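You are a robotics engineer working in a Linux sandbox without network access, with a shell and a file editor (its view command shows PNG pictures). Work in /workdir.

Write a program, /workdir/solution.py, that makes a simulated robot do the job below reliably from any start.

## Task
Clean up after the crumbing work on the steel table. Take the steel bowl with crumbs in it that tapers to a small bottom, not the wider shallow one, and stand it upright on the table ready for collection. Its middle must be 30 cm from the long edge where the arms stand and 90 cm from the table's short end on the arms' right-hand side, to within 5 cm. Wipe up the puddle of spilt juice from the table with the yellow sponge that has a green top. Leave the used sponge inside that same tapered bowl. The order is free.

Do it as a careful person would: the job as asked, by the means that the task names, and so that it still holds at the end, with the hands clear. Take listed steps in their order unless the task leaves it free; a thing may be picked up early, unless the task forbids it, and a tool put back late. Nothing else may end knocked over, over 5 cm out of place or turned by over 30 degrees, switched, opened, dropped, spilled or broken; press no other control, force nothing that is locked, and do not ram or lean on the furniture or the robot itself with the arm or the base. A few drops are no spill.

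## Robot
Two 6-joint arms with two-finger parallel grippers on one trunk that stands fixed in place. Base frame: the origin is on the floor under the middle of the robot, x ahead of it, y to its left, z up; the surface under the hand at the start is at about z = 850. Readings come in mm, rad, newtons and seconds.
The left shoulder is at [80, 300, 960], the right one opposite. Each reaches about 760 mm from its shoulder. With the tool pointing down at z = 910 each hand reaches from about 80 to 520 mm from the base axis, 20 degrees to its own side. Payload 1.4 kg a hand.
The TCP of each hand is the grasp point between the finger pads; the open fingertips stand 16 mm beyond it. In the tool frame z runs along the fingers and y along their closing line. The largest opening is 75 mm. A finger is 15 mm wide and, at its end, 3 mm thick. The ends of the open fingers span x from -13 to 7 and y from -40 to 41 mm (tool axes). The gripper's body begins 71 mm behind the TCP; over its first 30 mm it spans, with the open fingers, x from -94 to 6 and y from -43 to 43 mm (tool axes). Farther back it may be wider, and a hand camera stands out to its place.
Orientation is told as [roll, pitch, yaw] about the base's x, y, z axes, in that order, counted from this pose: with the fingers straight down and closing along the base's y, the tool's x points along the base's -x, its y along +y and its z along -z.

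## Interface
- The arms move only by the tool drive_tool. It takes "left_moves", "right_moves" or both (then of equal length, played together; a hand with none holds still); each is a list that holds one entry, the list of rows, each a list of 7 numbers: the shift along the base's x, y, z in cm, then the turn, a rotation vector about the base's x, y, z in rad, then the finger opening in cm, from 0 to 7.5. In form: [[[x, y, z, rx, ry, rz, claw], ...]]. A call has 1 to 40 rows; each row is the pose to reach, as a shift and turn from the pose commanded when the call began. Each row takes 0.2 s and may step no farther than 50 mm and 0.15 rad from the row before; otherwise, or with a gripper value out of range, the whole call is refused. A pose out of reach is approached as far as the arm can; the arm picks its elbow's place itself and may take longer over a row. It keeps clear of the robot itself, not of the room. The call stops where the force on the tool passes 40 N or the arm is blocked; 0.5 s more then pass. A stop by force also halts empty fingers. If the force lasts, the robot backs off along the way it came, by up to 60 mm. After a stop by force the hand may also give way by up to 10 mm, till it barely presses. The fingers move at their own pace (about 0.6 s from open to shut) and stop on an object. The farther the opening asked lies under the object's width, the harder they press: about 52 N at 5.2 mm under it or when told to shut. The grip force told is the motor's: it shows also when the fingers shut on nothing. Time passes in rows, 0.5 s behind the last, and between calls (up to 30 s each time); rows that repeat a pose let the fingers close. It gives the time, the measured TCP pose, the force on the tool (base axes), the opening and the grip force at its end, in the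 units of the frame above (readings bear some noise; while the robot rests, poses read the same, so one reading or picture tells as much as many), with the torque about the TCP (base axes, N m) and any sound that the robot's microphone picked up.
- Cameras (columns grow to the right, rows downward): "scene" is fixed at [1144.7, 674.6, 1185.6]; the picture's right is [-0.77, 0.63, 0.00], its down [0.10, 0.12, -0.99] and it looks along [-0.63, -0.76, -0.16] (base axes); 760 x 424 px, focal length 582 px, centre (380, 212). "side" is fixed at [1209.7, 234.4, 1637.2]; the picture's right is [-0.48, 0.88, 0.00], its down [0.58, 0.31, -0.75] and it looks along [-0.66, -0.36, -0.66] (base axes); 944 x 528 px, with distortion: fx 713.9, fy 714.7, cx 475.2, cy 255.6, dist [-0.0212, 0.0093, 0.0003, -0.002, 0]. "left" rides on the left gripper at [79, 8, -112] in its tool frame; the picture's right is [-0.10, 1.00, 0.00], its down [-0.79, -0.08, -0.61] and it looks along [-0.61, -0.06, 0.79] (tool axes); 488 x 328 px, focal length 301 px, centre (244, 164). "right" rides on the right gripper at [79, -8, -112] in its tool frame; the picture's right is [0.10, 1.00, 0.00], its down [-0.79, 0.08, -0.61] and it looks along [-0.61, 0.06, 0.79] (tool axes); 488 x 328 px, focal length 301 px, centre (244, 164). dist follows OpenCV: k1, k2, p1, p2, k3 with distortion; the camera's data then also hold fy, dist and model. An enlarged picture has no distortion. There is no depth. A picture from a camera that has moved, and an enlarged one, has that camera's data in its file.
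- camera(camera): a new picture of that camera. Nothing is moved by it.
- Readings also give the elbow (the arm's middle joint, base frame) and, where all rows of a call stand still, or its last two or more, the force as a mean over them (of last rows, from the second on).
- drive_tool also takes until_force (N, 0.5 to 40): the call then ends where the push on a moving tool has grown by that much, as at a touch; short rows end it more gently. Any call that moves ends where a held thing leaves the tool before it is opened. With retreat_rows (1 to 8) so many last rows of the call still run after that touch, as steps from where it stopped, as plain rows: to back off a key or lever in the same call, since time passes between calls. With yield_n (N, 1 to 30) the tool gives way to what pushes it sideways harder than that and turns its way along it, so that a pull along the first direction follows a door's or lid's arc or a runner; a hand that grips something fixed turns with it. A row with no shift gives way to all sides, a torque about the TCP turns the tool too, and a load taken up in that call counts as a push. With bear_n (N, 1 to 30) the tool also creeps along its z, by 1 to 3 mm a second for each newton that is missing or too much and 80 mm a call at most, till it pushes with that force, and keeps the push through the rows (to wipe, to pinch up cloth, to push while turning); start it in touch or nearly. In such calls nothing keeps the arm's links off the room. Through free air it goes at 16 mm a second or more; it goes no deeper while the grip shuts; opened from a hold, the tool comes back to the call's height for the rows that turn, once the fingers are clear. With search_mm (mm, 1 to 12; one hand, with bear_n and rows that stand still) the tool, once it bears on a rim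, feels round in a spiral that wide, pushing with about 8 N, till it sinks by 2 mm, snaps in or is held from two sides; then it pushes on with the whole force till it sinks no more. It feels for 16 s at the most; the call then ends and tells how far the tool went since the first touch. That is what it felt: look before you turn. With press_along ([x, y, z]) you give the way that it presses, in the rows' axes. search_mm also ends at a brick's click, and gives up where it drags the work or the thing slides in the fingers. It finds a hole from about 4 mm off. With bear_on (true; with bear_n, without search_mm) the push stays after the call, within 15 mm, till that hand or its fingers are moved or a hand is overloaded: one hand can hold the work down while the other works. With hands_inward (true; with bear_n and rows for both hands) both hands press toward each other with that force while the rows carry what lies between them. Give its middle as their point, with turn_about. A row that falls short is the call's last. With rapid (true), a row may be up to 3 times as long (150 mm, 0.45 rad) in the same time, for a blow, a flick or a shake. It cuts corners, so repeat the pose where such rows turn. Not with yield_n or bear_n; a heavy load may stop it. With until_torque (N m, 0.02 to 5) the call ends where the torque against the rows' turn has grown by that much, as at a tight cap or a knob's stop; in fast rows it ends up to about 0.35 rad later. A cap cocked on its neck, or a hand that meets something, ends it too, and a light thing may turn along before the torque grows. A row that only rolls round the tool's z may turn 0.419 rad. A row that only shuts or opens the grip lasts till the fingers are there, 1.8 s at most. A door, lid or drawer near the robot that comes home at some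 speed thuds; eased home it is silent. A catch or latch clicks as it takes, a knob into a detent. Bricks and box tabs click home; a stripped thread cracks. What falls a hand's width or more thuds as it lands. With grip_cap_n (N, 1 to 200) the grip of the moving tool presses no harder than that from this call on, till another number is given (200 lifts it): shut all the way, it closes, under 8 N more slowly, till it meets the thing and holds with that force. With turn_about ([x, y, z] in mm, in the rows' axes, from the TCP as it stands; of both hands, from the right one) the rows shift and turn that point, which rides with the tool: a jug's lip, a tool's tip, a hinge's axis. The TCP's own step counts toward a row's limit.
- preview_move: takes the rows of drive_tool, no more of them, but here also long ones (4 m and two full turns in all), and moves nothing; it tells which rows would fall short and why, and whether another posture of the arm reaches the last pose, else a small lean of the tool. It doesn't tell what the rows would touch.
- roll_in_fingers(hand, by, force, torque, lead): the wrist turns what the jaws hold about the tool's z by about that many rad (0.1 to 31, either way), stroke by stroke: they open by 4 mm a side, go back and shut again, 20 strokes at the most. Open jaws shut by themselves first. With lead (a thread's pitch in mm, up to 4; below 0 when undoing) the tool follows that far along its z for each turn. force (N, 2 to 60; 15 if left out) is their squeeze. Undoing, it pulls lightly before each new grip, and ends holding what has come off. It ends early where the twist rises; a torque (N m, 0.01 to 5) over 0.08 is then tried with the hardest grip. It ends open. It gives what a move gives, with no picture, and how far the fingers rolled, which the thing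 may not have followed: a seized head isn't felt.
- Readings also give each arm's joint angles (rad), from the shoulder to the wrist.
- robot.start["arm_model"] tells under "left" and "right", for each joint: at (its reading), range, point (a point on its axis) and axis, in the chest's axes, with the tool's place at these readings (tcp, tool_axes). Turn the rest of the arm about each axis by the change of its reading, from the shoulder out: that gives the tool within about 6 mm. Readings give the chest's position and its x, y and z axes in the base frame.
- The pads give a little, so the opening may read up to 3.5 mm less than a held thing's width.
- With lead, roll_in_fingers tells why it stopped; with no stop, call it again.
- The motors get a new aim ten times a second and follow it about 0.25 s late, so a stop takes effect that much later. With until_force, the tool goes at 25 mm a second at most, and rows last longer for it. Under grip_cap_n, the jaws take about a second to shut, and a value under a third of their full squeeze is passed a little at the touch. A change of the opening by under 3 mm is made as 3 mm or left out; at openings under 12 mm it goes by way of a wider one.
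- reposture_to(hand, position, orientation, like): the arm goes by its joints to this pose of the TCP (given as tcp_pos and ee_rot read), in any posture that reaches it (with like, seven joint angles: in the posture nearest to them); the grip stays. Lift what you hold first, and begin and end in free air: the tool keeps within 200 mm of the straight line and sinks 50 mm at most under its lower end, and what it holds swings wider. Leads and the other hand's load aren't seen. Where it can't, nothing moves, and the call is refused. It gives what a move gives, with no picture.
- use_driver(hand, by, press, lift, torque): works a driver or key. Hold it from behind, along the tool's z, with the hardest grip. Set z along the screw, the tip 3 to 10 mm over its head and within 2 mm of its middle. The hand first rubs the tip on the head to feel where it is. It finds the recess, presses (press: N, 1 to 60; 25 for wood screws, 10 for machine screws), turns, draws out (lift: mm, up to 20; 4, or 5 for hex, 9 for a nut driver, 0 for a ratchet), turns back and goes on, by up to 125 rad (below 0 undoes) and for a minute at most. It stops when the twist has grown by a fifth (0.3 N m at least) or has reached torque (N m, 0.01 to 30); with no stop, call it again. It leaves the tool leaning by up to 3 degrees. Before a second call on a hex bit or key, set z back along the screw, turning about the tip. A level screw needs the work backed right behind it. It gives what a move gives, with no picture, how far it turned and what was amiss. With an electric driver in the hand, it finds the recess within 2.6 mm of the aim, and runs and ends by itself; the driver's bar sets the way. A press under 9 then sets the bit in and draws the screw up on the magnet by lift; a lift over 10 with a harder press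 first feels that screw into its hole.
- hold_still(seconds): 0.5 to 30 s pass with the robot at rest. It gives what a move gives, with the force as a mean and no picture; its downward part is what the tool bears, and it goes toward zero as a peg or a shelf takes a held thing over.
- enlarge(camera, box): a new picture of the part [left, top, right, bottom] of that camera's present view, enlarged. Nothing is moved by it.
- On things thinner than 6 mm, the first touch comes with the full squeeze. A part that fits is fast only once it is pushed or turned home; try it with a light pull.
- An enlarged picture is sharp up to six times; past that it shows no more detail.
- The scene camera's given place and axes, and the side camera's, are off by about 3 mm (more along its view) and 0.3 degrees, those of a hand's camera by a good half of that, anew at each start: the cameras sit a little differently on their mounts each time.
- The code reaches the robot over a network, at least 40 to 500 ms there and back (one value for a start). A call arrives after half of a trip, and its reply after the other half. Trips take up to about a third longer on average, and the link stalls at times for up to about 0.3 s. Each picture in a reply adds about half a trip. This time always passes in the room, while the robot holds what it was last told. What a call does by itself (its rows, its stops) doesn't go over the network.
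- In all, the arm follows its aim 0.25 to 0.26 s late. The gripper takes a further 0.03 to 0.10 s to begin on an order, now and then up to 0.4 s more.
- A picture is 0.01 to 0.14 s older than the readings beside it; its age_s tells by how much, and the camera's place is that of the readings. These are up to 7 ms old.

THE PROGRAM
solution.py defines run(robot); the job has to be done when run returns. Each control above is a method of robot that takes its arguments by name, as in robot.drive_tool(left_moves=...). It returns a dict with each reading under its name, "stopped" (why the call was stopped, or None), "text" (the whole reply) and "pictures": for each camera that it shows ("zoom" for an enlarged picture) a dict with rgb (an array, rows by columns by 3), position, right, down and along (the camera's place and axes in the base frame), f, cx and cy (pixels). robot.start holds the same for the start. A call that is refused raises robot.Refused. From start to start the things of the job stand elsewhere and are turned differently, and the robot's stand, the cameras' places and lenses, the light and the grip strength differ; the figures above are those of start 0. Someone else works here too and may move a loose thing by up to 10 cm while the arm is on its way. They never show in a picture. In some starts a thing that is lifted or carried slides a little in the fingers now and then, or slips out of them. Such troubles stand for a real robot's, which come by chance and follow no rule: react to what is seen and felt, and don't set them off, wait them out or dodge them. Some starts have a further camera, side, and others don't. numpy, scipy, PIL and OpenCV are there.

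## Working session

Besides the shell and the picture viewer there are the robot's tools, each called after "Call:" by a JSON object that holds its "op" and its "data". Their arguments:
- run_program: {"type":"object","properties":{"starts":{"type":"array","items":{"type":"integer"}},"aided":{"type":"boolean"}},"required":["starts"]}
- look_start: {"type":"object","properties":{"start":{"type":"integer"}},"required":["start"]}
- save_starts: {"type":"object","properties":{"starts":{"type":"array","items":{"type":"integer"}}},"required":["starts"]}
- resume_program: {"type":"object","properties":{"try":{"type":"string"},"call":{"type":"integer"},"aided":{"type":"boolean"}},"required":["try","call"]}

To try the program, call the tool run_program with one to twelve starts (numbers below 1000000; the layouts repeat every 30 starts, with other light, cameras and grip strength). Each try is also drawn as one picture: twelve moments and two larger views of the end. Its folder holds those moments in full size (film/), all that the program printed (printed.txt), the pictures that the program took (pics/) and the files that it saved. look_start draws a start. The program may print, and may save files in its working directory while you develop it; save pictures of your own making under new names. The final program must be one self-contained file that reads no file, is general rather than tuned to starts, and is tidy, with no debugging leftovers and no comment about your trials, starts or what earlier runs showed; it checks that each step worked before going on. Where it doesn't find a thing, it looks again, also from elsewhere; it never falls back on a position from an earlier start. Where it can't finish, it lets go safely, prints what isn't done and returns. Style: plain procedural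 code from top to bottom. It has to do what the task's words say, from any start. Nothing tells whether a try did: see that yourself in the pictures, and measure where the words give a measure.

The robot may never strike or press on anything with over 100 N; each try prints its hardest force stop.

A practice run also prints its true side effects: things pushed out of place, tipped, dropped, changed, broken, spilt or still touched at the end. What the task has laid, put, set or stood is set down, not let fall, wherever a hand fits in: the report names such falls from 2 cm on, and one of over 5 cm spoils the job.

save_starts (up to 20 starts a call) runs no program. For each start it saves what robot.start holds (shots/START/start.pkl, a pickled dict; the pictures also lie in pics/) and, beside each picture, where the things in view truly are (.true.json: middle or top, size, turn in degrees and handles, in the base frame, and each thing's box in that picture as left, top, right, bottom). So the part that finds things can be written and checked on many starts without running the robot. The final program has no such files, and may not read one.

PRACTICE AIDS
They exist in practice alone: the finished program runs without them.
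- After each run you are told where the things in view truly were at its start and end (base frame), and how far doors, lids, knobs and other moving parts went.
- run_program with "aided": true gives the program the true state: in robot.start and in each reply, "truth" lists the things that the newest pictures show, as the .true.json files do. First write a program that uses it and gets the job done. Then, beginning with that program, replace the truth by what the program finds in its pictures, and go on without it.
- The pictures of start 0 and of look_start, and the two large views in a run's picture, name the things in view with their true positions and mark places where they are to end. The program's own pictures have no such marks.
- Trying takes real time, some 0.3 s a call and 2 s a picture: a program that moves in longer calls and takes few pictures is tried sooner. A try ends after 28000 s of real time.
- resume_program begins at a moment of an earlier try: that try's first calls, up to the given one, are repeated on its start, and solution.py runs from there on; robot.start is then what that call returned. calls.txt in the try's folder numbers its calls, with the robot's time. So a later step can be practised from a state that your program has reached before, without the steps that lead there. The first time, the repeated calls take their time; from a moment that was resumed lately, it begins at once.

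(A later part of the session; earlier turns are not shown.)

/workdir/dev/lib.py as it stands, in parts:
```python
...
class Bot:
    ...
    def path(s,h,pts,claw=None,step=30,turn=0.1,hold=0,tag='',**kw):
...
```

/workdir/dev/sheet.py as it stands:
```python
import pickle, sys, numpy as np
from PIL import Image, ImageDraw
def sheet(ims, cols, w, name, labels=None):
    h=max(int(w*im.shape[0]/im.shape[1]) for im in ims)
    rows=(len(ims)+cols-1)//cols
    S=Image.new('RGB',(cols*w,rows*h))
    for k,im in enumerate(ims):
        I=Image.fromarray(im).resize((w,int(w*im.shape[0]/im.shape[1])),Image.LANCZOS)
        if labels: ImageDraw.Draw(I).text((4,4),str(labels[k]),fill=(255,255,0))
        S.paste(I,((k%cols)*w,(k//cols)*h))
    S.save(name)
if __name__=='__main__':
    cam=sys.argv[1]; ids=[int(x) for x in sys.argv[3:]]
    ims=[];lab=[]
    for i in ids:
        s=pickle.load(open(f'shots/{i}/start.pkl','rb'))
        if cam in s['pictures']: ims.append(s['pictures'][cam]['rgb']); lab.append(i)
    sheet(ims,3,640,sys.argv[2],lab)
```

Call:
{"op": "run_program", "data": {"starts": [0,1,2,3,4,5], "aided": true}}

```text
start 0: the program ran to its end; ended at 35 s after 25 calls; force stops 0; side effects: sponge was laid on the spill, not wiped over it; picture: runs/006_start0/film.png
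truly, at the start (base frame, mm): tapered steel bowl middle [721.0, -169.0, 880.0], turned -132.0 degrees; sponge middle [431.0, 92.0, 866.0]; wiping rag middle [450.0, -670.0, 855.0], its own corners [[415.0, -742.0, 852.0], [386.0, -724.0, 851.0], [381.0, -699.0, 860.0], [459.0, -747.0, 851.0]], 30% lying open; large shallow steel bowl middle [691.0, -580.0, 875.0], turned -90.0 degrees
truly, at the end (base frame, mm): tapered steel bowl middle [721.0, -169.0, 880.0], turned -132.0 degrees; sponge middle [431.0, 92.0, 866.0]
up True [-1.3 -0.5 -0.7] [-0.1  0.4 -0.1]
park True [ 1.1 -0.5  1. ] [-0.  -0.2 -0.1]
up True [-1.2  0.1 -0.4] [-0.   0.3  0.3]
park True [-0.3 -0.4 -0.2] [-0.1 -0.2 -0.3]
corner1 True [ 0.  -0.  -0.3] [-0.2  0.   0. ]
corner2 True [ 0.1 -0.9 -0.3] [-0.1  0.1 -0. ]
bview True [-1.3 -0.6 -0.9] [-0.2  0.3 -0.3]
bpre True [-0.7  1.3 -1.6] [0.1 0.1 0.1]
back True [-0.9  0.1 -0.5] [-0.3  0.2  0. ]
sponge right 35 20.256462174523108
sview True [0.4 0.2 1.9] [ 0.4 -0.3 -0.1]
spre True [-1.8 -0.5  0.3] [-0.2 -0.1  0.1]

start 1: the program ran to its end; ended at 42 s after 25 calls; force stops 0; side effects: sponge was laid on the spill, not wiped over it; picture: runs/006_start1/film.png
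truly, at the start (base frame, mm): tapered steel bowl middle [684.0, -226.0, 880.0], turned -3.0 degrees; steel table top [930.0, 50.0, 850.0], turned -90.0 degrees; sponge middle [421.0, 57.0, 866.0]; large shallow steel bowl middle [641.0, -630.0, 875.0], turned -90.0 degrees; wiping rag middle [400.0, -720.0, 855.0], its own corners [[365.0, -792.0, 852.0], [336.0, -774.0, 851.0], [331.0, -749.0, 860.0], [409.0, -797.0, 851.0]], 30% lying open
truly, at the end (base frame, mm): tapered steel bowl middle [632.0, -171.0, 880.0], turned -3.0 degrees; steel table top [930.0, 50.0, 850.0], turned -90.0 degrees; sponge middle [421.0, 57.0, 866.0]
up True [-2.3  1.  -1.6] [-0.   0.6  0.3]
park True [-1.1 -0.2  1.4] [0.2 0.2 0.2]
up True [-1.4 -0.3 -2.2] [ 0.   0.4 -0.2]
park True [-1.5  1.  -0.5] [0.1 0.  0.2]
corner1 True [ 0.1 -0.1  0.2] [-0.3 -0.1  0. ]
corner2 True [-0.1 -0.3 -0.5] [-0.2 -0.1  0. ]
bview True [-1.5 -0.1 -1.3] [ 0.  -0.1 -0.1]
bpre True [-1.3  0.9 -1.3] [0.1 0.1 0.3]
back True [-0.6 -0.4  0.6] [-0.1 -0.1 -0. ]
sponge right 35 37.763077974031994
sview True [ 1.  -1.  -0.9] [-0.2  0.1 -0.4]
spre True [-0.5 -0.5  0.7] [0.1 0.3 0.2]

start 2: the program ran to its end; ended at 42 s after 26 calls; force stops 0; side effects: sponge was laid on the spill, not wiped over it; picture: runs/006_start2/film.png
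truly, at the start (base frame, mm): tapered steel bowl middle [673.0, -166.0, 880.0], turned 79.0 degrees; steel table top [930.0, 100.0, 850.0], turned -90.0 degrees; sponge middle [425.0, 31.0, 866.0]; wiping rag middle [400.0, -670.0, 855.0], its own corners [[365.0, -742.0, 852.0], [336.0, -724.0, 851.0], [331.0, -699.0, 860.0], [409.0, -747.0, 851.0]], 30% lying open; large shallow steel bowl middle [641.0, -580.0, 875.0], turned -90.0 degrees
truly, at the end (base frame, mm): tapered steel bowl middle [673.0, -166.0, 880.0], turned 79.0 degrees; steel table top [930.0, 100.0, 850.0], turned -90.0 degrees; sponge middle [425.0, 31.0, 866.0]; wiping rag middle [400.0, -670.0, 855.0], its own corners [[365.0, -742.0, 852.0], [336.0, -724.0, 851.0], [331.0, -699.0, 860.0], [409.0, -747.0, 851.0]], 30% lying open
up True [-0.8  0.  -1.4] [ 0.1  0.5 -0. ]
park True [-0.5  0.5 -0.3] [0.  0.  0.1]
up True [-1.8  1.8 -2.7] [-0.1  0.2 -0.2]
park True [-1.1 -0.4  0.8] [-0.1 -0.1 -0. ]
corner1 True [-0.2 -1.2 -0.5] [-0.1  0.1 -0.1]
corner2 True [ 0.   0.1 -0.8] [ 0.1 -0.1 -0.2]
bview True [-3.1 -1.  -0.7] [-0.2  0.3 -0.1]
bpre True [-0.   0.6 -0.6] [0.1 0.1 0.1]
back True [-0.1 -0.8  1. ] [-0.2  0.1 -0.1]
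sponge left 35 314.54886145321274
park True [-1.8 -0.1  0.5] [0.1 0.  0.2]
sview True [ 0.4 -0.1 -2.6] [0.3 0.2 0. ]
spre True [-0.5  0.7 -1.4] [0.2 0.3 0.3]

start 3: the program ran to its end; ended at 32 s after 25 calls; force stops 0; side effects: sponge was laid on the spill, not wiped over it; picture: runs/006_start3/film.png
truly, at the start (base frame, mm): tapered steel bowl middle [655.0, -176.0, 880.0], turned 102.0 degrees; steel table top [930.0, 100.0, 850.0], turned -90.0 degrees; sponge middle [405.0, 25.0, 866.0]; wiping rag middle [400.0, -670.0, 855.0], its own corners [[365.0, -742.0, 852.0], [336.0, -724.0, 851.0], [331.0, -699.0, 860.0], [409.0, -747.0, 851.0]], 30% lying open; large shallow steel bowl middle [641.0, -580.0, 875.0], turned -90.0 degrees
truly, at the end (base frame, mm): tapered steel bowl middle [655.0, -176.0, 880.0], turned 102.0 degrees; steel table top [930.0, 100.0, 850.0], turned -90.0 degrees; sponge middle [405.0, 25.0, 866.0]
up True [-1.3  0.2 -1.3] [-0.   0.4  0.2]
park True [-0.7  0.3  0.4] [0.  0.2 0. ]
up True [-1.4 -0.1  0.9] [ 0.1  0.2 -0.3]
park True [-0.9 -0.1  0.3] [-0.1  0.1  0.1]
corner1 True [ 0.7 -3.2  0. ] [-0.4 -0.3  0. ]
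corner2 True [ 0.2 -0.9  0. ] [-0.1 -0.2  0.2]
bview True [-0.6  0.8 -1.3] [-0.2  0.4 -0.1]
bpre True [-0.9  0.2 -0.8] [0.2 0.  0.2]
back True [-1.1 -0.6 -2.8] [-0.2  0.7 -0.1]
sponge right 35 56.309932474020194
sview True [-0.6 -0.7 -1. ] [-0.3  0.2 -0.2]
spre True [ 0.4 -0.  -0.3] [-0.  -0.1 -0.1]

start 4: the program ran to its end; ended at 31 s after 25 calls; force stops 0; side effects: sponge was laid on the spill, not wiped over it; picture: runs/006_start4/film.png
truly, at the start (base frame, mm): tapered steel bowl middle [671.0, -230.0, 880.0], turned -90.0 degrees; steel table top [930.0, 50.0, 850.0], turned -90.0 degrees; sponge middle [434.0, 36.0, 866.0]; large shallow steel bowl middle [641.0, -630.0, 875.0], turned -90.0 degrees; wiping rag middle [400.0, -720.0, 855.0], its own corners [[365.0, -792.0, 852.0], [336.0, -774.0, 851.0], [331.0, -749.0, 860.0], [409.0, -797.0, 851.0]], 30% lying open
truly, at the end (base frame, mm): tapered steel bowl middle [671.0, -230.0, 880.0], turned -90.0 degrees; steel table top [930.0, 50.0, 850.0], turned -90.0 degrees; sponge middle [434.0, 36.0, 866.0]
up True [-0.5 -0.9 -0.1] [-0.1  0.3  0.3]
park True [-2.1  0.9 -0.1] [ 0.   0.3 -0.2]
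up True [0.  0.1 1.9] [-0.1 -0.   0.1]
park True [-0.7 -0.4  0.4] [ 0.   0.1 -0.2]
corner1 True [ 0.1 -2.4  0.5] [-0.5  0.   0.1]
corner2 True [-0.4 -0.1 -0.5] [ 0.   0.  -0.1]
bview True [-0.2  0.6 -2. ] [-0.2  0.3 -0.1]
bpre True [-2.2  1.2 -1.7] [0.2 0.3 0.4]
back True [-1.3 -0.5 -3.6] [-0.4  0.7  0.1]
sponge right 35 42.27368900609374
sview True [-0.1  1.  -1.9] [ 0.1  0.1 -0.1]
spre True [ 0.3 -1.6 -0.5] [-0.1  0.2 -0. ]

start 5: the program ran to its end; ended at 38 s after 26 calls; force stops 0; side effects: sponge was laid on the spill, not wiped over it; picture: runs/006_start5/film.png
truly, at the start (base frame, mm): tapered steel bowl middle [617.0, -119.0, 880.0], turned 173.0 degrees; steel table top [880.0, 150.0, 850.0], turned -90.0 degrees; sponge middle [374.0, 131.0, 866.0]; large shallow steel bowl middle [591.0, -530.0, 875.0], turned -90.0 degrees; wiping rag middle [350.0, -620.0, 855.0], its own corners [[315.0, -692.0, 852.0], [286.0, -674.0, 851.0], [281.0, -649.0, 860.0], [359.0, -697.0, 851.0]], 30% lying open
truly, at the end (base frame, mm): tapered steel bowl middle [664.0, -98.0, 880.0], turned 173.0 degrees; steel table top [880.0, 150.0, 850.0], turned -90.0 degrees; sponge middle [374.0, 131.0, 866.0]; wiping rag middle [350.0, -620.0, 855.0], its own corners [[315.0, -692.0, 852.0], [286.0, -674.0, 851.0], [281.0, -649.0, 860.0], [359.0, -697.0, 851.0]], 30% lying open; large shallow steel bowl middle [591.0, -530.0, 875.0], turned -90.0 degrees
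up True [-1.1 -0.4 -1.7] [0.2 0.4 0.2]
park True [-0.9  0.1 -0.6] [-0.  -0.1 -0.1]
up True [-1.9 -0.2 -2.5] [0.1 0.4 0.1]
park True [-1.2  0.4  0.1] [-0.1  0.1 -0.1]
corner1 True [ 1.5 -2.2 -0.3] [-0.3 -0.1 -0. ]
corner2 True [ 0.1 -0.4  0.7] [-0.1 -0.  -0.1]
bview True [-0.8 -2.3 -1.7] [-0.3  0.4 -0.1]
bpre True [ 0.1  1.3 -0.9] [0.2 0.3 0.1]
back True [-1.1 -0.9 -1. ] [-0.2  0.4 -0.1]
sponge left 35 296.565051177078
park True [-0.9  0.9 -0.2] [-0.1  0.   0. ]
sview True [ 0.2  0.2 -0.8] [-0.  -0.2  0. ]
spre True [-2.6  0.1 -2.2] [0.2 0.2 0.2]
```

Call:
{"op": "run_program", "data": {"starts": [6,7,8,9,10,11,12,13,14,15,16,17], "aided": true}}

```text
start 6: the program ran to its end; ended at 41 s after 25 calls; force stops 0; side effects: sponge was laid on the spill, not wiped over it; picture: runs/007_start6/film.png
truly, at the start (base frame, mm): tapered steel bowl middle [614.0, -169.0, 880.0], turned 23.0 degrees; steel table top [880.0, 100.0, 850.0], turned -90.0 degrees; sponge middle [348.0, 66.0, 866.0]; large shallow steel bowl middle [591.0, -580.0, 875.0], turned -90.0 degrees; wiping rag middle [350.0, -670.0, 855.0], its own corners [[315.0, -742.0, 852.0], [286.0, -724.0, 851.0], [281.0, -699.0, 860.0], [359.0, -747.0, 851.0]], 30% lying open
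truly, at the end (base frame, mm): tapered steel bowl middle [614.0, -169.0, 880.0], turned 23.0 degrees; steel table top [880.0, 100.0, 850.0], turned -90.0 degrees; sponge middle [348.0, 66.0, 866.0]
up True [-2.5  0.4 -0.7] [0.1 0.5 0.2]
park True [-2.   0.6 -0.8] [ 0.   0.1 -0.1]
up True [-1.1  0.2 -1.3] [-0.1  0.1  0. ]
park True [-1.9 -0.2 -0.3] [ 0.1  0.1 -0.2]
corner1 True [-0.7 -1.3  0.7] [-0.2 -0.1 -0.2]
corner2 True [-0.4 -0.1  0.3] [ 0.1 -0.2 -0. ]
bview True [-1.4  0.6 -0.5] [-0.   0.5 -0.3]
bpre True [-0.   0.3 -1.3] [ 0.2  0.2 -0.1]
back True [ 0.2 -1.3 -1.5] [-0.3  0.3  0. ]
sponge right 35 113.70264595096624
sview True [-0.2 -1.4 -1.5] [-0.2  0.3  0.1]
spre True [-0.8 -0.2 -0.9] [-0.3  0.  -0.2]

start 7: the program ran to its end; ended at 34 s after 25 calls; force stops 0; side effects: sponge was laid on the spill, not wiped over it; picture: runs/007_start7/film.png
truly, at the start (base frame, mm): tapered steel bowl middle [629.0, -196.0, 880.0], turned -6.0 degrees; steel table top [880.0, 100.0, 850.0], turned -90.0 degrees; sponge middle [315.0, -92.0, 866.0]; large shallow steel bowl middle [591.0, -580.0, 875.0], turned -90.0 degrees; wiping rag middle [350.0, -670.0, 855.0], its own corners [[315.0, -742.0, 852.0], [286.0, -724.0, 851.0], [281.0, -699.0, 860.0], [359.0, -747.0, 851.0]], 30% lying open
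truly, at the end (base frame, mm): tapered steel bowl middle [629.0, -196.0, 880.0], turned -6.0 degrees; steel table top [880.0, 100.0, 850.0], turned -90.0 degrees; sponge middle [315.0, -92.0, 866.0]
up True [-1.7 -0.1 -0.4] [-0.1  0.5  0.1]
park True [-0.8 -1.7 -0.3] [0.  0.2 0. ]
up True [-1.9  0.  -1. ] [-0.1  0.6 -0.2]
park True [-0.7  0.4  0.7] [-0.1  0.1 -0.1]
corner1 True [ 0.  -1.8 -0.2] [-0.4 -0.3  0. ]
corner2 True [ 0.6 -0.5 -0.2] [-0.2 -0.1  0.2]
bview True [-0.1 -0.5 -0.3] [ 0.1  0.2 -0.2]
bpre True [-0.2  0.9 -1.2] [-0.   0.2  0.3]
back True [-0.9  0.1 -1.3] [-0.1  0.4 -0. ]
sponge right 35 99.6733554324035
sview True [0.3 0.6 1.2] [ 0.2 -0.4  0.2]
spre True [ 1.4 -0.6  0.1] [-0.2 -0.1 -0.2]

start 8: the program ran to its end; ended at 34 s after 25 calls; force stops 0; side effects: sponge was laid on the spill, not wiped over it; picture: runs/007_start8/film.png
truly, at the start (base frame, mm): tapered steel bowl middle [653.0, -232.0, 880.0], turned 151.0 degrees; sponge middle [402.0, 29.0, 866.0]; large shallow steel bowl middle [641.0, -630.0, 875.0], turned -90.0 degrees; wiping rag middle [400.0, -720.0, 855.0], its own corners [[365.0, -792.0, 852.0], [336.0, -774.0, 851.0], [331.0, -749.0, 860.0], [409.0, -797.0, 851.0]], 30% lying open
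truly, at the end (base frame, mm): tapered steel bowl middle [653.0, -232.0, 880.0], turned 151.0 degrees; sponge middle [402.0, 29.0, 866.0]
up True [-2.4 -0.1 -0.4] [-0.2  0.3  0. ]
park True [-0.9  0.   0.5] [0.1 0.  0.2]
up True [-0.7 -0.1 -0.5] [ 0.1  0.4 -0.2]
park True [-0.8 -0.1  1.2] [-0.1  0.1  0.1]
corner1 True [ 0.6 -1.6 -0.4] [-0.1 -0.1  0.1]
corner2 True [ 0.  -0.7 -0.4] [-0.1 -0.1 -0.1]
bview True [-2.1 -0.1 -1.8] [-0.3  0.4 -0.1]
bpre True [-0.8  0.8 -1.1] [0.1 0.2 0.3]
back True [-1.  -0.2 -1.5] [-0.3  0.5 -0.2]
sponge right 35 338.55226367289464
sview True [-0.9 -1.4  0.1] [-0.3  0.4 -0. ]
spre True [-0.4 -0.2  0.4] [-0.  -0.1 -0.2]

start 9: the program ran to its end; ended at 39 s after 25 calls; force stops 0; side effects: sponge was laid on the spill, not wiped over it; picture: runs/007_start9/film.png
truly, at the start (base frame, mm): tapered steel bowl middle [678.0, -163.0, 880.0], turned 26.0 degrees; steel table top [930.0, 100.0, 850.0], turned -90.0 degrees; sponge middle [371.0, -30.0, 866.0]; wiping rag middle [400.0, -670.0, 855.0], its own corners [[365.0, -742.0, 852.0], [336.0, -724.0, 851.0], [331.0, -699.0, 860.0], [409.0, -747.0, 851.0]], 30% lying open; large shallow steel bowl middle [641.0, -580.0, 875.0], turned -90.0 degrees
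truly, at the end (base frame, mm): tapered steel bowl middle [678.0, -163.0, 880.0], turned 26.0 degrees; steel table top [930.0, 100.0, 850.0], turned -90.0 degrees; sponge middle [371.0, -30.0, 866.0]
up True [-2.3  0.1 -0.9] [-0.2  0.4  0.1]
park True [-1.7  1.2  0.5] [ 0.1  0.1 -0. ]
up True [-2.1 -0.4 -0.2] [0.1 0.6 0.1]
park True [-2.  -0.4  0.2] [-0.   0.1  0.2]
corner1 True [ 0.7 -1.3 -0.7] [-0.1 -0.2  0.2]
corner2 True [ 1.6 -0.6 -2.1] [ 0.1 -0.1  0.1]
bview True [-0.2 -1.6 -0.6] [-0.   0.6 -0.1]
bpre True [-0.6  0.2 -0.9] [-0.   0.2  0.1]
back True [-0.2 -1.   0. ] [-0.   0.1 -0.1]
sponge right 35 19.653824058053296
sview True [ 0.6 -0.1 -0.2] [-0.2  0.3 -0.1]
spre True [ 0.  -0.2 -2. ] [-0.1  0.1 -0. ]

start 10: the program ran to its end; ended at 39 s after 25 calls; force stops 0; side effects: sponge was laid on the spill, not wiped over it; picture: runs/007_start10/film.png
truly, at the start (base frame, mm): tapered steel bowl middle [676.0, -166.0, 880.0], turned -57.0 degrees; steel table top [930.0, 100.0, 850.0], turned -90.0 degrees; sponge middle [400.0, -91.0, 866.0]; wiping rag middle [400.0, -670.0, 855.0], its own corners [[365.0, -742.0, 852.0], [336.0, -724.0, 851.0], [331.0, -699.0, 860.0], [409.0, -747.0, 851.0]], 30% lying open; large shallow steel bowl middle [641.0, -580.0, 875.0], turned -90.0 degrees
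truly, at the end (base frame, mm): tapered steel bowl middle [676.0, -166.0, 880.0], turned -57.0 degrees; steel table top [930.0, 100.0, 850.0], turned -90.0 degrees; sponge middle [400.0, -91.0, 866.0]
up True [-1.7  0.  -2.1] [-0.3  0.3  0.1]
park True [-0.9 -0.6  0.2] [0.1 0.  0. ]
up True [-1.8  0.3 -0.7] [0.3 0.5 0.3]
park True [-1.1 -0.4 -0.2] [-0.   0.4  0.1]
corner1 True [ 0.4 -2.   0.6] [-0.2 -0.2  0.1]
corner2 True [ 0.1 -0.1 -0.4] [-0.1  0.2 -0.1]
bview True [-0.8 -0.4 -0.9] [-0.2  0.4 -0.2]
bpre True [-1.2  0.6  0.3] [ 0.  -0.   0.3]
back True [-0.6 -0.8 -0.8] [0.  0.3 0.1]
sponge right 35 88.71267105847497
sview True [ 0.2  0.1 -1.5] [-0.1  0.1  0.3]
spre True [ 0.4  0.1 -0.2] [ 0.2  0.1 -0.1]

start 11: the program ran to its end; ended at 46 s after 26 calls; force stops 0; side effects: sponge was laid on the spill, not wiped over it; picture: runs/007_start11/film.png
truly, at the start (base frame, mm): tapered steel bowl middle [659.0, -177.0, 880.0], turned 70.0 degrees; steel table top [930.0, 100.0, 850.0], turned -90.0 degrees; sponge middle [402.0, 57.0, 866.0]; wiping rag middle [400.0, -670.0, 855.0], its own corners [[365.0, -742.0, 852.0], [336.0, -724.0, 851.0], [331.0, -699.0, 860.0], [409.0, -747.0, 851.0]], 30% lying open; large shallow steel bowl middle [641.0, -580.0, 875.0], turned -90.0 degrees
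truly, at the end (base frame, mm): tapered steel bowl middle [659.0, -177.0, 880.0], turned 70.0 degrees; steel table top [930.0, 100.0, 850.0], turned -90.0 degrees; sponge middle [402.0, 57.0, 866.0]; wiping rag middle [400.0, -670.0, 855.0], its own corners [[365.0, -742.0, 852.0], [336.0, -724.0, 851.0], [331.0, -699.0, 860.0], [409.0, -747.0, 851.0]], 30% lying open
up True [-2.2  0.2  0.4] [0.1 0.4 0.1]
park True [-0.1 -0.2  0.1] [-0.1  0.4  0. ]
up True [-3.5  0.7 -2.7] [ 0.2  0.4 -0.2]
park True [ 0.4 -0.3  0.4] [-0.1 -0.2 -0.1]
corner1 True [-0.7  0.1 -0.2] [ 0.2  0.1 -0.2]
corner2 True [ 1.1  0.  -2.8] [-0.1  0.1  0.1]
bview True [-1.3  0.6 -1.4] [-0.1  0.6 -0.3]
bpre True [-0.7  1.1 -0.7] [0.1 0.4 0.1]
back True [-0.7 -0.1 -3.6] [-0.2  0.5 -0.2]
sponge left 35 307.763077974032
park True [0.2 0.8 0.1] [-0.1  0.1  0. ]
sview True [-0.3  1.  -0.9] [ 0.   0.1 -0.1]
spre True [-0.   1.5 -1. ] [ 0.3  0.1 -0. ]

start 12: the program ran to its end; ended at 36 s after 25 calls; force stops 0; side effects: sponge was laid on the spill, not wiped over it; picture: runs/007_start12/film.png
truly, at the start (base frame, mm): tapered steel bowl middle [664.0, -129.0, 880.0], turned 63.0 degrees; steel table top [930.0, 150.0, 850.0], turned -90.0 degrees; sponge middle [401.0, -48.0, 866.0]; wiping rag middle [400.0, -620.0, 855.0], its own corners [[365.0, -692.0, 852.0], [336.0, -674.0, 851.0], [331.0, -649.0, 860.0], [409.0, -697.0, 851.0]], 30% lying open; large shallow steel bowl middle [641.0, -530.0, 875.0], turned -90.0 degrees
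truly, at the end (base frame, mm): tapered steel bowl middle [664.0, -129.0, 880.0], turned 63.0 degrees; steel table top [930.0, 150.0, 850.0], turned -90.0 degrees; sponge middle [401.0, -48.0, 866.0]
up True [-2.2 -0.7  0. ] [0.  0.3 0. ]
park True [-0.7  2.4  0.6] [ 0.2 -0.  -0.4]
up True [-1.4  0.  -1.9] [ 0.1  0.4 -0. ]
park True [0.8 0.6 0.7] [-0.1 -0.1 -0. ]
corner1 True [ 2.  -2.8 -0.1] [-0.2 -0.2 -0.1]
corner2 True [-0.8 -0.6 -0.8] [-0.2  0.1 -0.1]
bview True [-1.5 -0.4 -3.1] [-0.3  0.5 -0. ]
bpre True [ 0.2 -1.  -2.2] [ 0.   0.3 -0.1]
back True [-1.7 -1.2  0.4] [-0.2  0.   0.1]
sponge right 35 16.20902492780797
sview True [-1.6  0.5 -2.2] [0.  0.2 0.2]
spre True [-2.2 -0.4 -1. ] [-0.3  0.3 -0. ]

start 13: the program ran to its end; ended at 46 s after 25 calls; force stops 0; side effects: sponge was laid on the spill, not wiped over it; picture: runs/007_start13/film.png
truly, at the start (base frame, mm): tapered steel bowl middle [727.0, -249.0, 880.0], turned -136.0 degrees; steel table top [980.0, 50.0, 850.0], turned -90.0 degrees; sponge middle [452.0, -119.0, 866.0]; wiping rag middle [450.0, -720.0, 855.0], its own corners [[415.0, -792.0, 852.0], [386.0, -774.0, 851.0], [381.0, -749.0, 860.0], [459.0, -797.0, 851.0]], 30% lying open; large shallow steel bowl middle [691.0, -630.0, 875.0], turned -90.0 degrees
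truly, at the end (base frame, mm): tapered steel bowl middle [727.0, -249.0, 880.0], turned -136.0 degrees; steel table top [980.0, 50.0, 850.0], turned -90.0 degrees; sponge middle [452.0, -119.0, 866.0]
up True [-2.1  0.2 -0.2] [0.2 0.4 0.3]
park True [-1.2  0.  -0.9] [ 0.1  0.1 -0.1]
up True [-1.   0.9 -2.3] [ 0.1  0.5 -0.3]
park True [-0.5  1.4  1.4] [-0.   0.1  0.1]
corner1 True [ 0.7 -0.3 -0.1] [-0.1  0.1  0. ]
corner2 True [ 0.5 -0.7 -0.6] [-0.  -0.1 -0.2]
bview True [ 0.2  0.8 -0.9] [ 0.1  0.3 -0.1]
bpre True [-0.4 -0.6 -0.3] [0.2 0.1 0.1]
back True [-0.9 -1.6  0.3] [ 0.   0.  -0.2]
sponge right 35 102.94650951563695
sview True [-1.2 -0.9  0. ] [-0.1  0.5 -0.2]
spre True [ 1.  -1.  -0.6] [ 0.   0.  -0.2]

start 14: the program ran to its end; ended at 34 s after 25 calls; force stops 0; side effects: sponge was laid on the spill, not wiped over it; picture: runs/007_start14/film.png
truly, at the start (base frame, mm): tapered steel bowl middle [662.0, -179.0, 880.0], turned -32.0 degrees; steel table top [930.0, 100.0, 850.0], turned -90.0 degrees; sponge middle [376.0, 68.0, 866.0]; wiping rag middle [400.0, -670.0, 855.0], its own corners [[365.0, -742.0, 852.0], [336.0, -724.0, 851.0], [331.0, -699.0, 860.0], [409.0, -747.0, 851.0]], 30% lying open; large shallow steel bowl middle [641.0, -580.0, 875.0], turned -90.0 degrees
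truly, at the end (base frame, mm): tapered steel bowl middle [662.0, -179.0, 880.0], turned -32.0 degrees; steel table top [930.0, 100.0, 850.0], turned -90.0 degrees; sponge middle [376.0, 68.0, 866.0]
up True [-2.8  0.1 -1.3] [-0.1  0.4  0.1]
park True [ 0.  -0.1 -0.2] [ 0.   0.1 -0.1]
up True [-0.9 -0.1 -0.9] [0.  0.7 0. ]
park True [ 0.  -0.2  1. ] [-0.1  0.3  0.2]
corner1 True [ 0.7 -1.3 -0.2] [-0.2 -0.  -0. ]
corner2 True [-0.1 -0.6 -2.5] [0.1 0.  0.1]
bview True [ 0.5 -1.3 -1.7] [-0.1  0.3 -0.2]
bpre True [-0.3  0.5 -0.9] [0.2 0.4 0.1]
back True [-1.2 -0.4 -2.8] [-0.4  0.6 -0. ]
sponge right 35 114.2858251556513
sview True [-0.2 -0.6  0.8] [ 0.  -0.   0.1]
spre True [-0.3 -0.3 -0.2] [-0.1 -0.1 -0. ]

start 15: the program ran to its end; ended at 31 s after 25 calls; force stops 0; side effects: sponge was laid on the spill, not wiped over it; picture: runs/007_start15/film.png
truly, at the start (base frame, mm): tapered steel bowl middle [672.0, -122.0, 880.0], turned -143.0 degrees; steel table top [930.0, 150.0, 850.0], turned -90.0 degrees; sponge middle [370.0, 70.0, 866.0]; wiping rag middle [400.0, -620.0, 855.0], its own corners [[365.0, -692.0, 852.0], [336.0, -674.0, 851.0], [331.0, -649.0, 860.0], [409.0, -697.0, 851.0]], 30% lying open; large shallow steel bowl middle [641.0, -530.0, 875.0], turned -90.0 degrees
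truly, at the end (base frame, mm): tapered steel bowl middle [672.0, -122.0, 880.0], turned -143.0 degrees; steel table top [930.0, 150.0, 850.0], turned -90.0 degrees; sponge middle [370.0, 70.0, 866.0]
up True [-1.2  0.  -1.5] [-0.   0.5  0.1]
park True [-2.  -0.7 -0.5] [-0.1  0.3  0. ]
up True [-1.3 -0.4 -0.7] [-0.2  0.4 -0.1]
park True [-0.6  0.4 -0.5] [ 0.   0.4 -0.1]
corner1 True [ 0.1 -1.4 -0.2] [-0.2 -0.2 -0.1]
corner2 True [ 0.5 -0.2 -2.6] [0. 0. 0.]
bview True [-0.9 -0.2 -1.9] [-0.2  0.6 -0. ]
bpre True [-0.7  1.1 -0.7] [0.1 0.4 0.2]
back True [-0.2 -0.6 -0.6] [-0.2  0.   0. ]
sponge right 35 43.64680804622031
sview True [-0.  -0.1 -1.4] [-0.2  0.1  0. ]
spre True [-1.1 -0.3 -0.5] [-0.2 -0.1  0. ]

start 16: the program ran to its end; ended at 36 s after 26 calls; force stops 0; side effects: sponge was laid on the spill, not wiped over it; picture: runs/007_start16/film.png
truly, at the start (base frame, mm): tapered steel bowl middle [671.0, -180.0, 880.0], turned -90.0 degrees; steel table top [930.0, 100.0, 850.0], turned -90.0 degrees; sponge middle [457.0, 121.0, 866.0]; wiping rag middle [400.0, -670.0, 855.0], its own corners [[365.0, -742.0, 852.0], [336.0, -724.0, 851.0], [331.0, -699.0, 860.0], [409.0, -747.0, 851.0]], 30% lying open; large shallow steel bowl middle [641.0, -580.0, 875.0], turned -90.0 degrees
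truly, at the end (base frame, mm): tapered steel bowl middle [742.0, -193.0, 880.0], turned -89.0 degrees; steel table top [930.0, 100.0, 850.0], turned -90.0 degrees; sponge middle [457.0, 121.0, 866.0]; wiping rag middle [400.0, -670.0, 855.0], its own corners [[365.0, -742.0, 852.0], [336.0, -724.0, 851.0], [331.0, -699.0, 860.0], [409.0, -747.0, 851.0]], 30% lying open
up True [-0.3 -1.   0.5] [-0.1  0.4  0.1]
park True [-0.6  0.1 -0.6] [ 0.1 -0.1  0. ]
up True [-1.7 -0.4 -0.5] [-0.1  0.4 -0.2]
park True [-2.1  1.2 -0.5] [ 0.1  0.4 -0. ]
corner1 True [ 0.6 -1.2 -0.3] [-0.2  0.2 -0.2]
corner2 True [-0.8 -0.8 -1.2] [0.1 0.2 0. ]
bview True [-0.7  1.  -1.9] [-0.1  0.4 -0.2]
bpre True [-0.3 -0.3 -1.6] [0.2 0.1 0.3]
back True [-0.2 -0.6  1.5] [-0.2 -0.   0.1]
sponge left 35 350.43331401028564
park True [0.2 1.4 0.1] [-0.   0.3  0.3]
sview True [ 0.7  0.7 -1.1] [0.  0.1 0.2]
spre True [ 0.2  1.1 -0.3] [-0.   0.3 -0. ]

start 17: the program ran to its end; ended at 39 s after 25 calls; force stops 0; side effects: sponge was laid on the spill, not wiped over it; picture: runs/007_start17/film.png
truly, at the start (base frame, mm): tapered steel bowl middle [613.0, -194.0, 880.0], turned -170.0 degrees; steel table top [880.0, 100.0, 850.0], turned -90.0 degrees; sponge middle [345.0, -94.0, 866.0]; large shallow steel bowl middle [591.0, -580.0, 875.0], turned -90.0 degrees; wiping rag middle [350.0, -670.0, 855.0], its own corners [[315.0, -742.0, 852.0], [286.0, -724.0, 851.0], [281.0, -699.0, 860.0], [359.0, -747.0, 851.0]], 30% lying open
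truly, at the end (base frame, mm): tapered steel bowl middle [613.0, -194.0, 880.0], turned -170.0 degrees; steel table top [880.0, 100.0, 850.0], turned -90.0 degrees; sponge middle [345.0, -94.0, 866.0]
up True [-1.4  0.  -0.9] [-0.2  0.4  0.2]
park True [-1.   0.   0.6] [ 0.2 -0.1 -0.1]
up True [-1.3  0.2 -1.6] [-0.   0.6  0.1]
park True [0.8 0.9 0.4] [ 0.1  0.4 -0.2]
corner1 True [-0.1 -0.7 -0.8] [-0.3 -0.  -0. ]
corner2 True [ 0.9 -1.1  1. ] [-0.4 -0.  -0.1]
bview True [-0.7  0.6 -1.3] [-0.1  0.5 -0.1]
bpre True [-0.2 -0.6 -1.6] [0.1 0.2 0. ]
back True [-0.4 -0.5 -1.2] [0.  0.2 0.1]
sponge right 35 72.57013718233216
sview True [ 1.2 -0.1  1. ] [ 0.  -0.3  0.1]
spre True [ 0.2  0.3 -1. ] [ 0.2  0.3 -0.3]
```

```bash
cd /workdir; cat > dev/data.py <<'E'
import pickle,glob,re,sys,numpy as np
sys.path.insert(0,'/workdir/dev')
from sheet import sheet
def logs(pats=('006','007')):
    for pat in pats:
        for d in sorted(glob.glob(f'/workdir/runs/{pat}_start*'),key=lambda d:int(d.split('start')[-1])):
            try: L=pickle.load(open(d+'/log.pkl','rb'))
            except FileNotFoundError: continue
            yield int(d.split('start')[-1]),L
def truth(s): return {t['name'].split()[0]:t for t in s['truth']}
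def pic(s): return list(s['pictures'].values())[0]
def get(L,tag): return [s for t,s in L if t==tag]
def table(L):
    b=truth(L[0][1])['large']['centre']; return b[0]-311,b[1]-170
def bright(im,g=1.4): return np.clip(im*g,0,255).astype(np.uint8)
E
python3 - <<'E'
import sys; sys.path.insert(0,'dev')
from data import *
ims=[];lab=[]
for st,L in logs():
    prev=None
    for t,s in L:
        T=truth(s); cur=(T['tapered']['centre'],T['sponge']['centre'])
        if prev and cur!=prev: print(st,t,prev,cur,s['right_tcp_pos'])
        prev=cur
    if st in (0,1,4,5,13):
        for t,s in L:
            if t in ('corner1','corner2','bview','bpre','sview','spre'): ims.append(bright(pic(s)['rgb'])); lab.append(f'{st} {t}')
sheet(ims,6,320,'view/a.png',lab)
E
```

```text
1 bpre ([684.0, -226.0, 880.0], [421.0, 57.0, 866.0]) ([632.0, -171.0, 880.0], [421.0, 57.0, 866.0]) [543.2, -229.6, 946.5]
5 bpre ([617.0, -119.0, 880.0], [374.0, 131.0, 866.0]) ([664.0, -98.0, 880.0], [374.0, 131.0, 866.0]) [481.2, -149.3, 946.9]
16 bpre ([671.0, -180.0, 880.0], [457.0, 121.0, 866.0]) ([742.0, -193.0, 880.0], [457.0, 121.0, 866.0]) [532.0, -195.3, 946.2]
```

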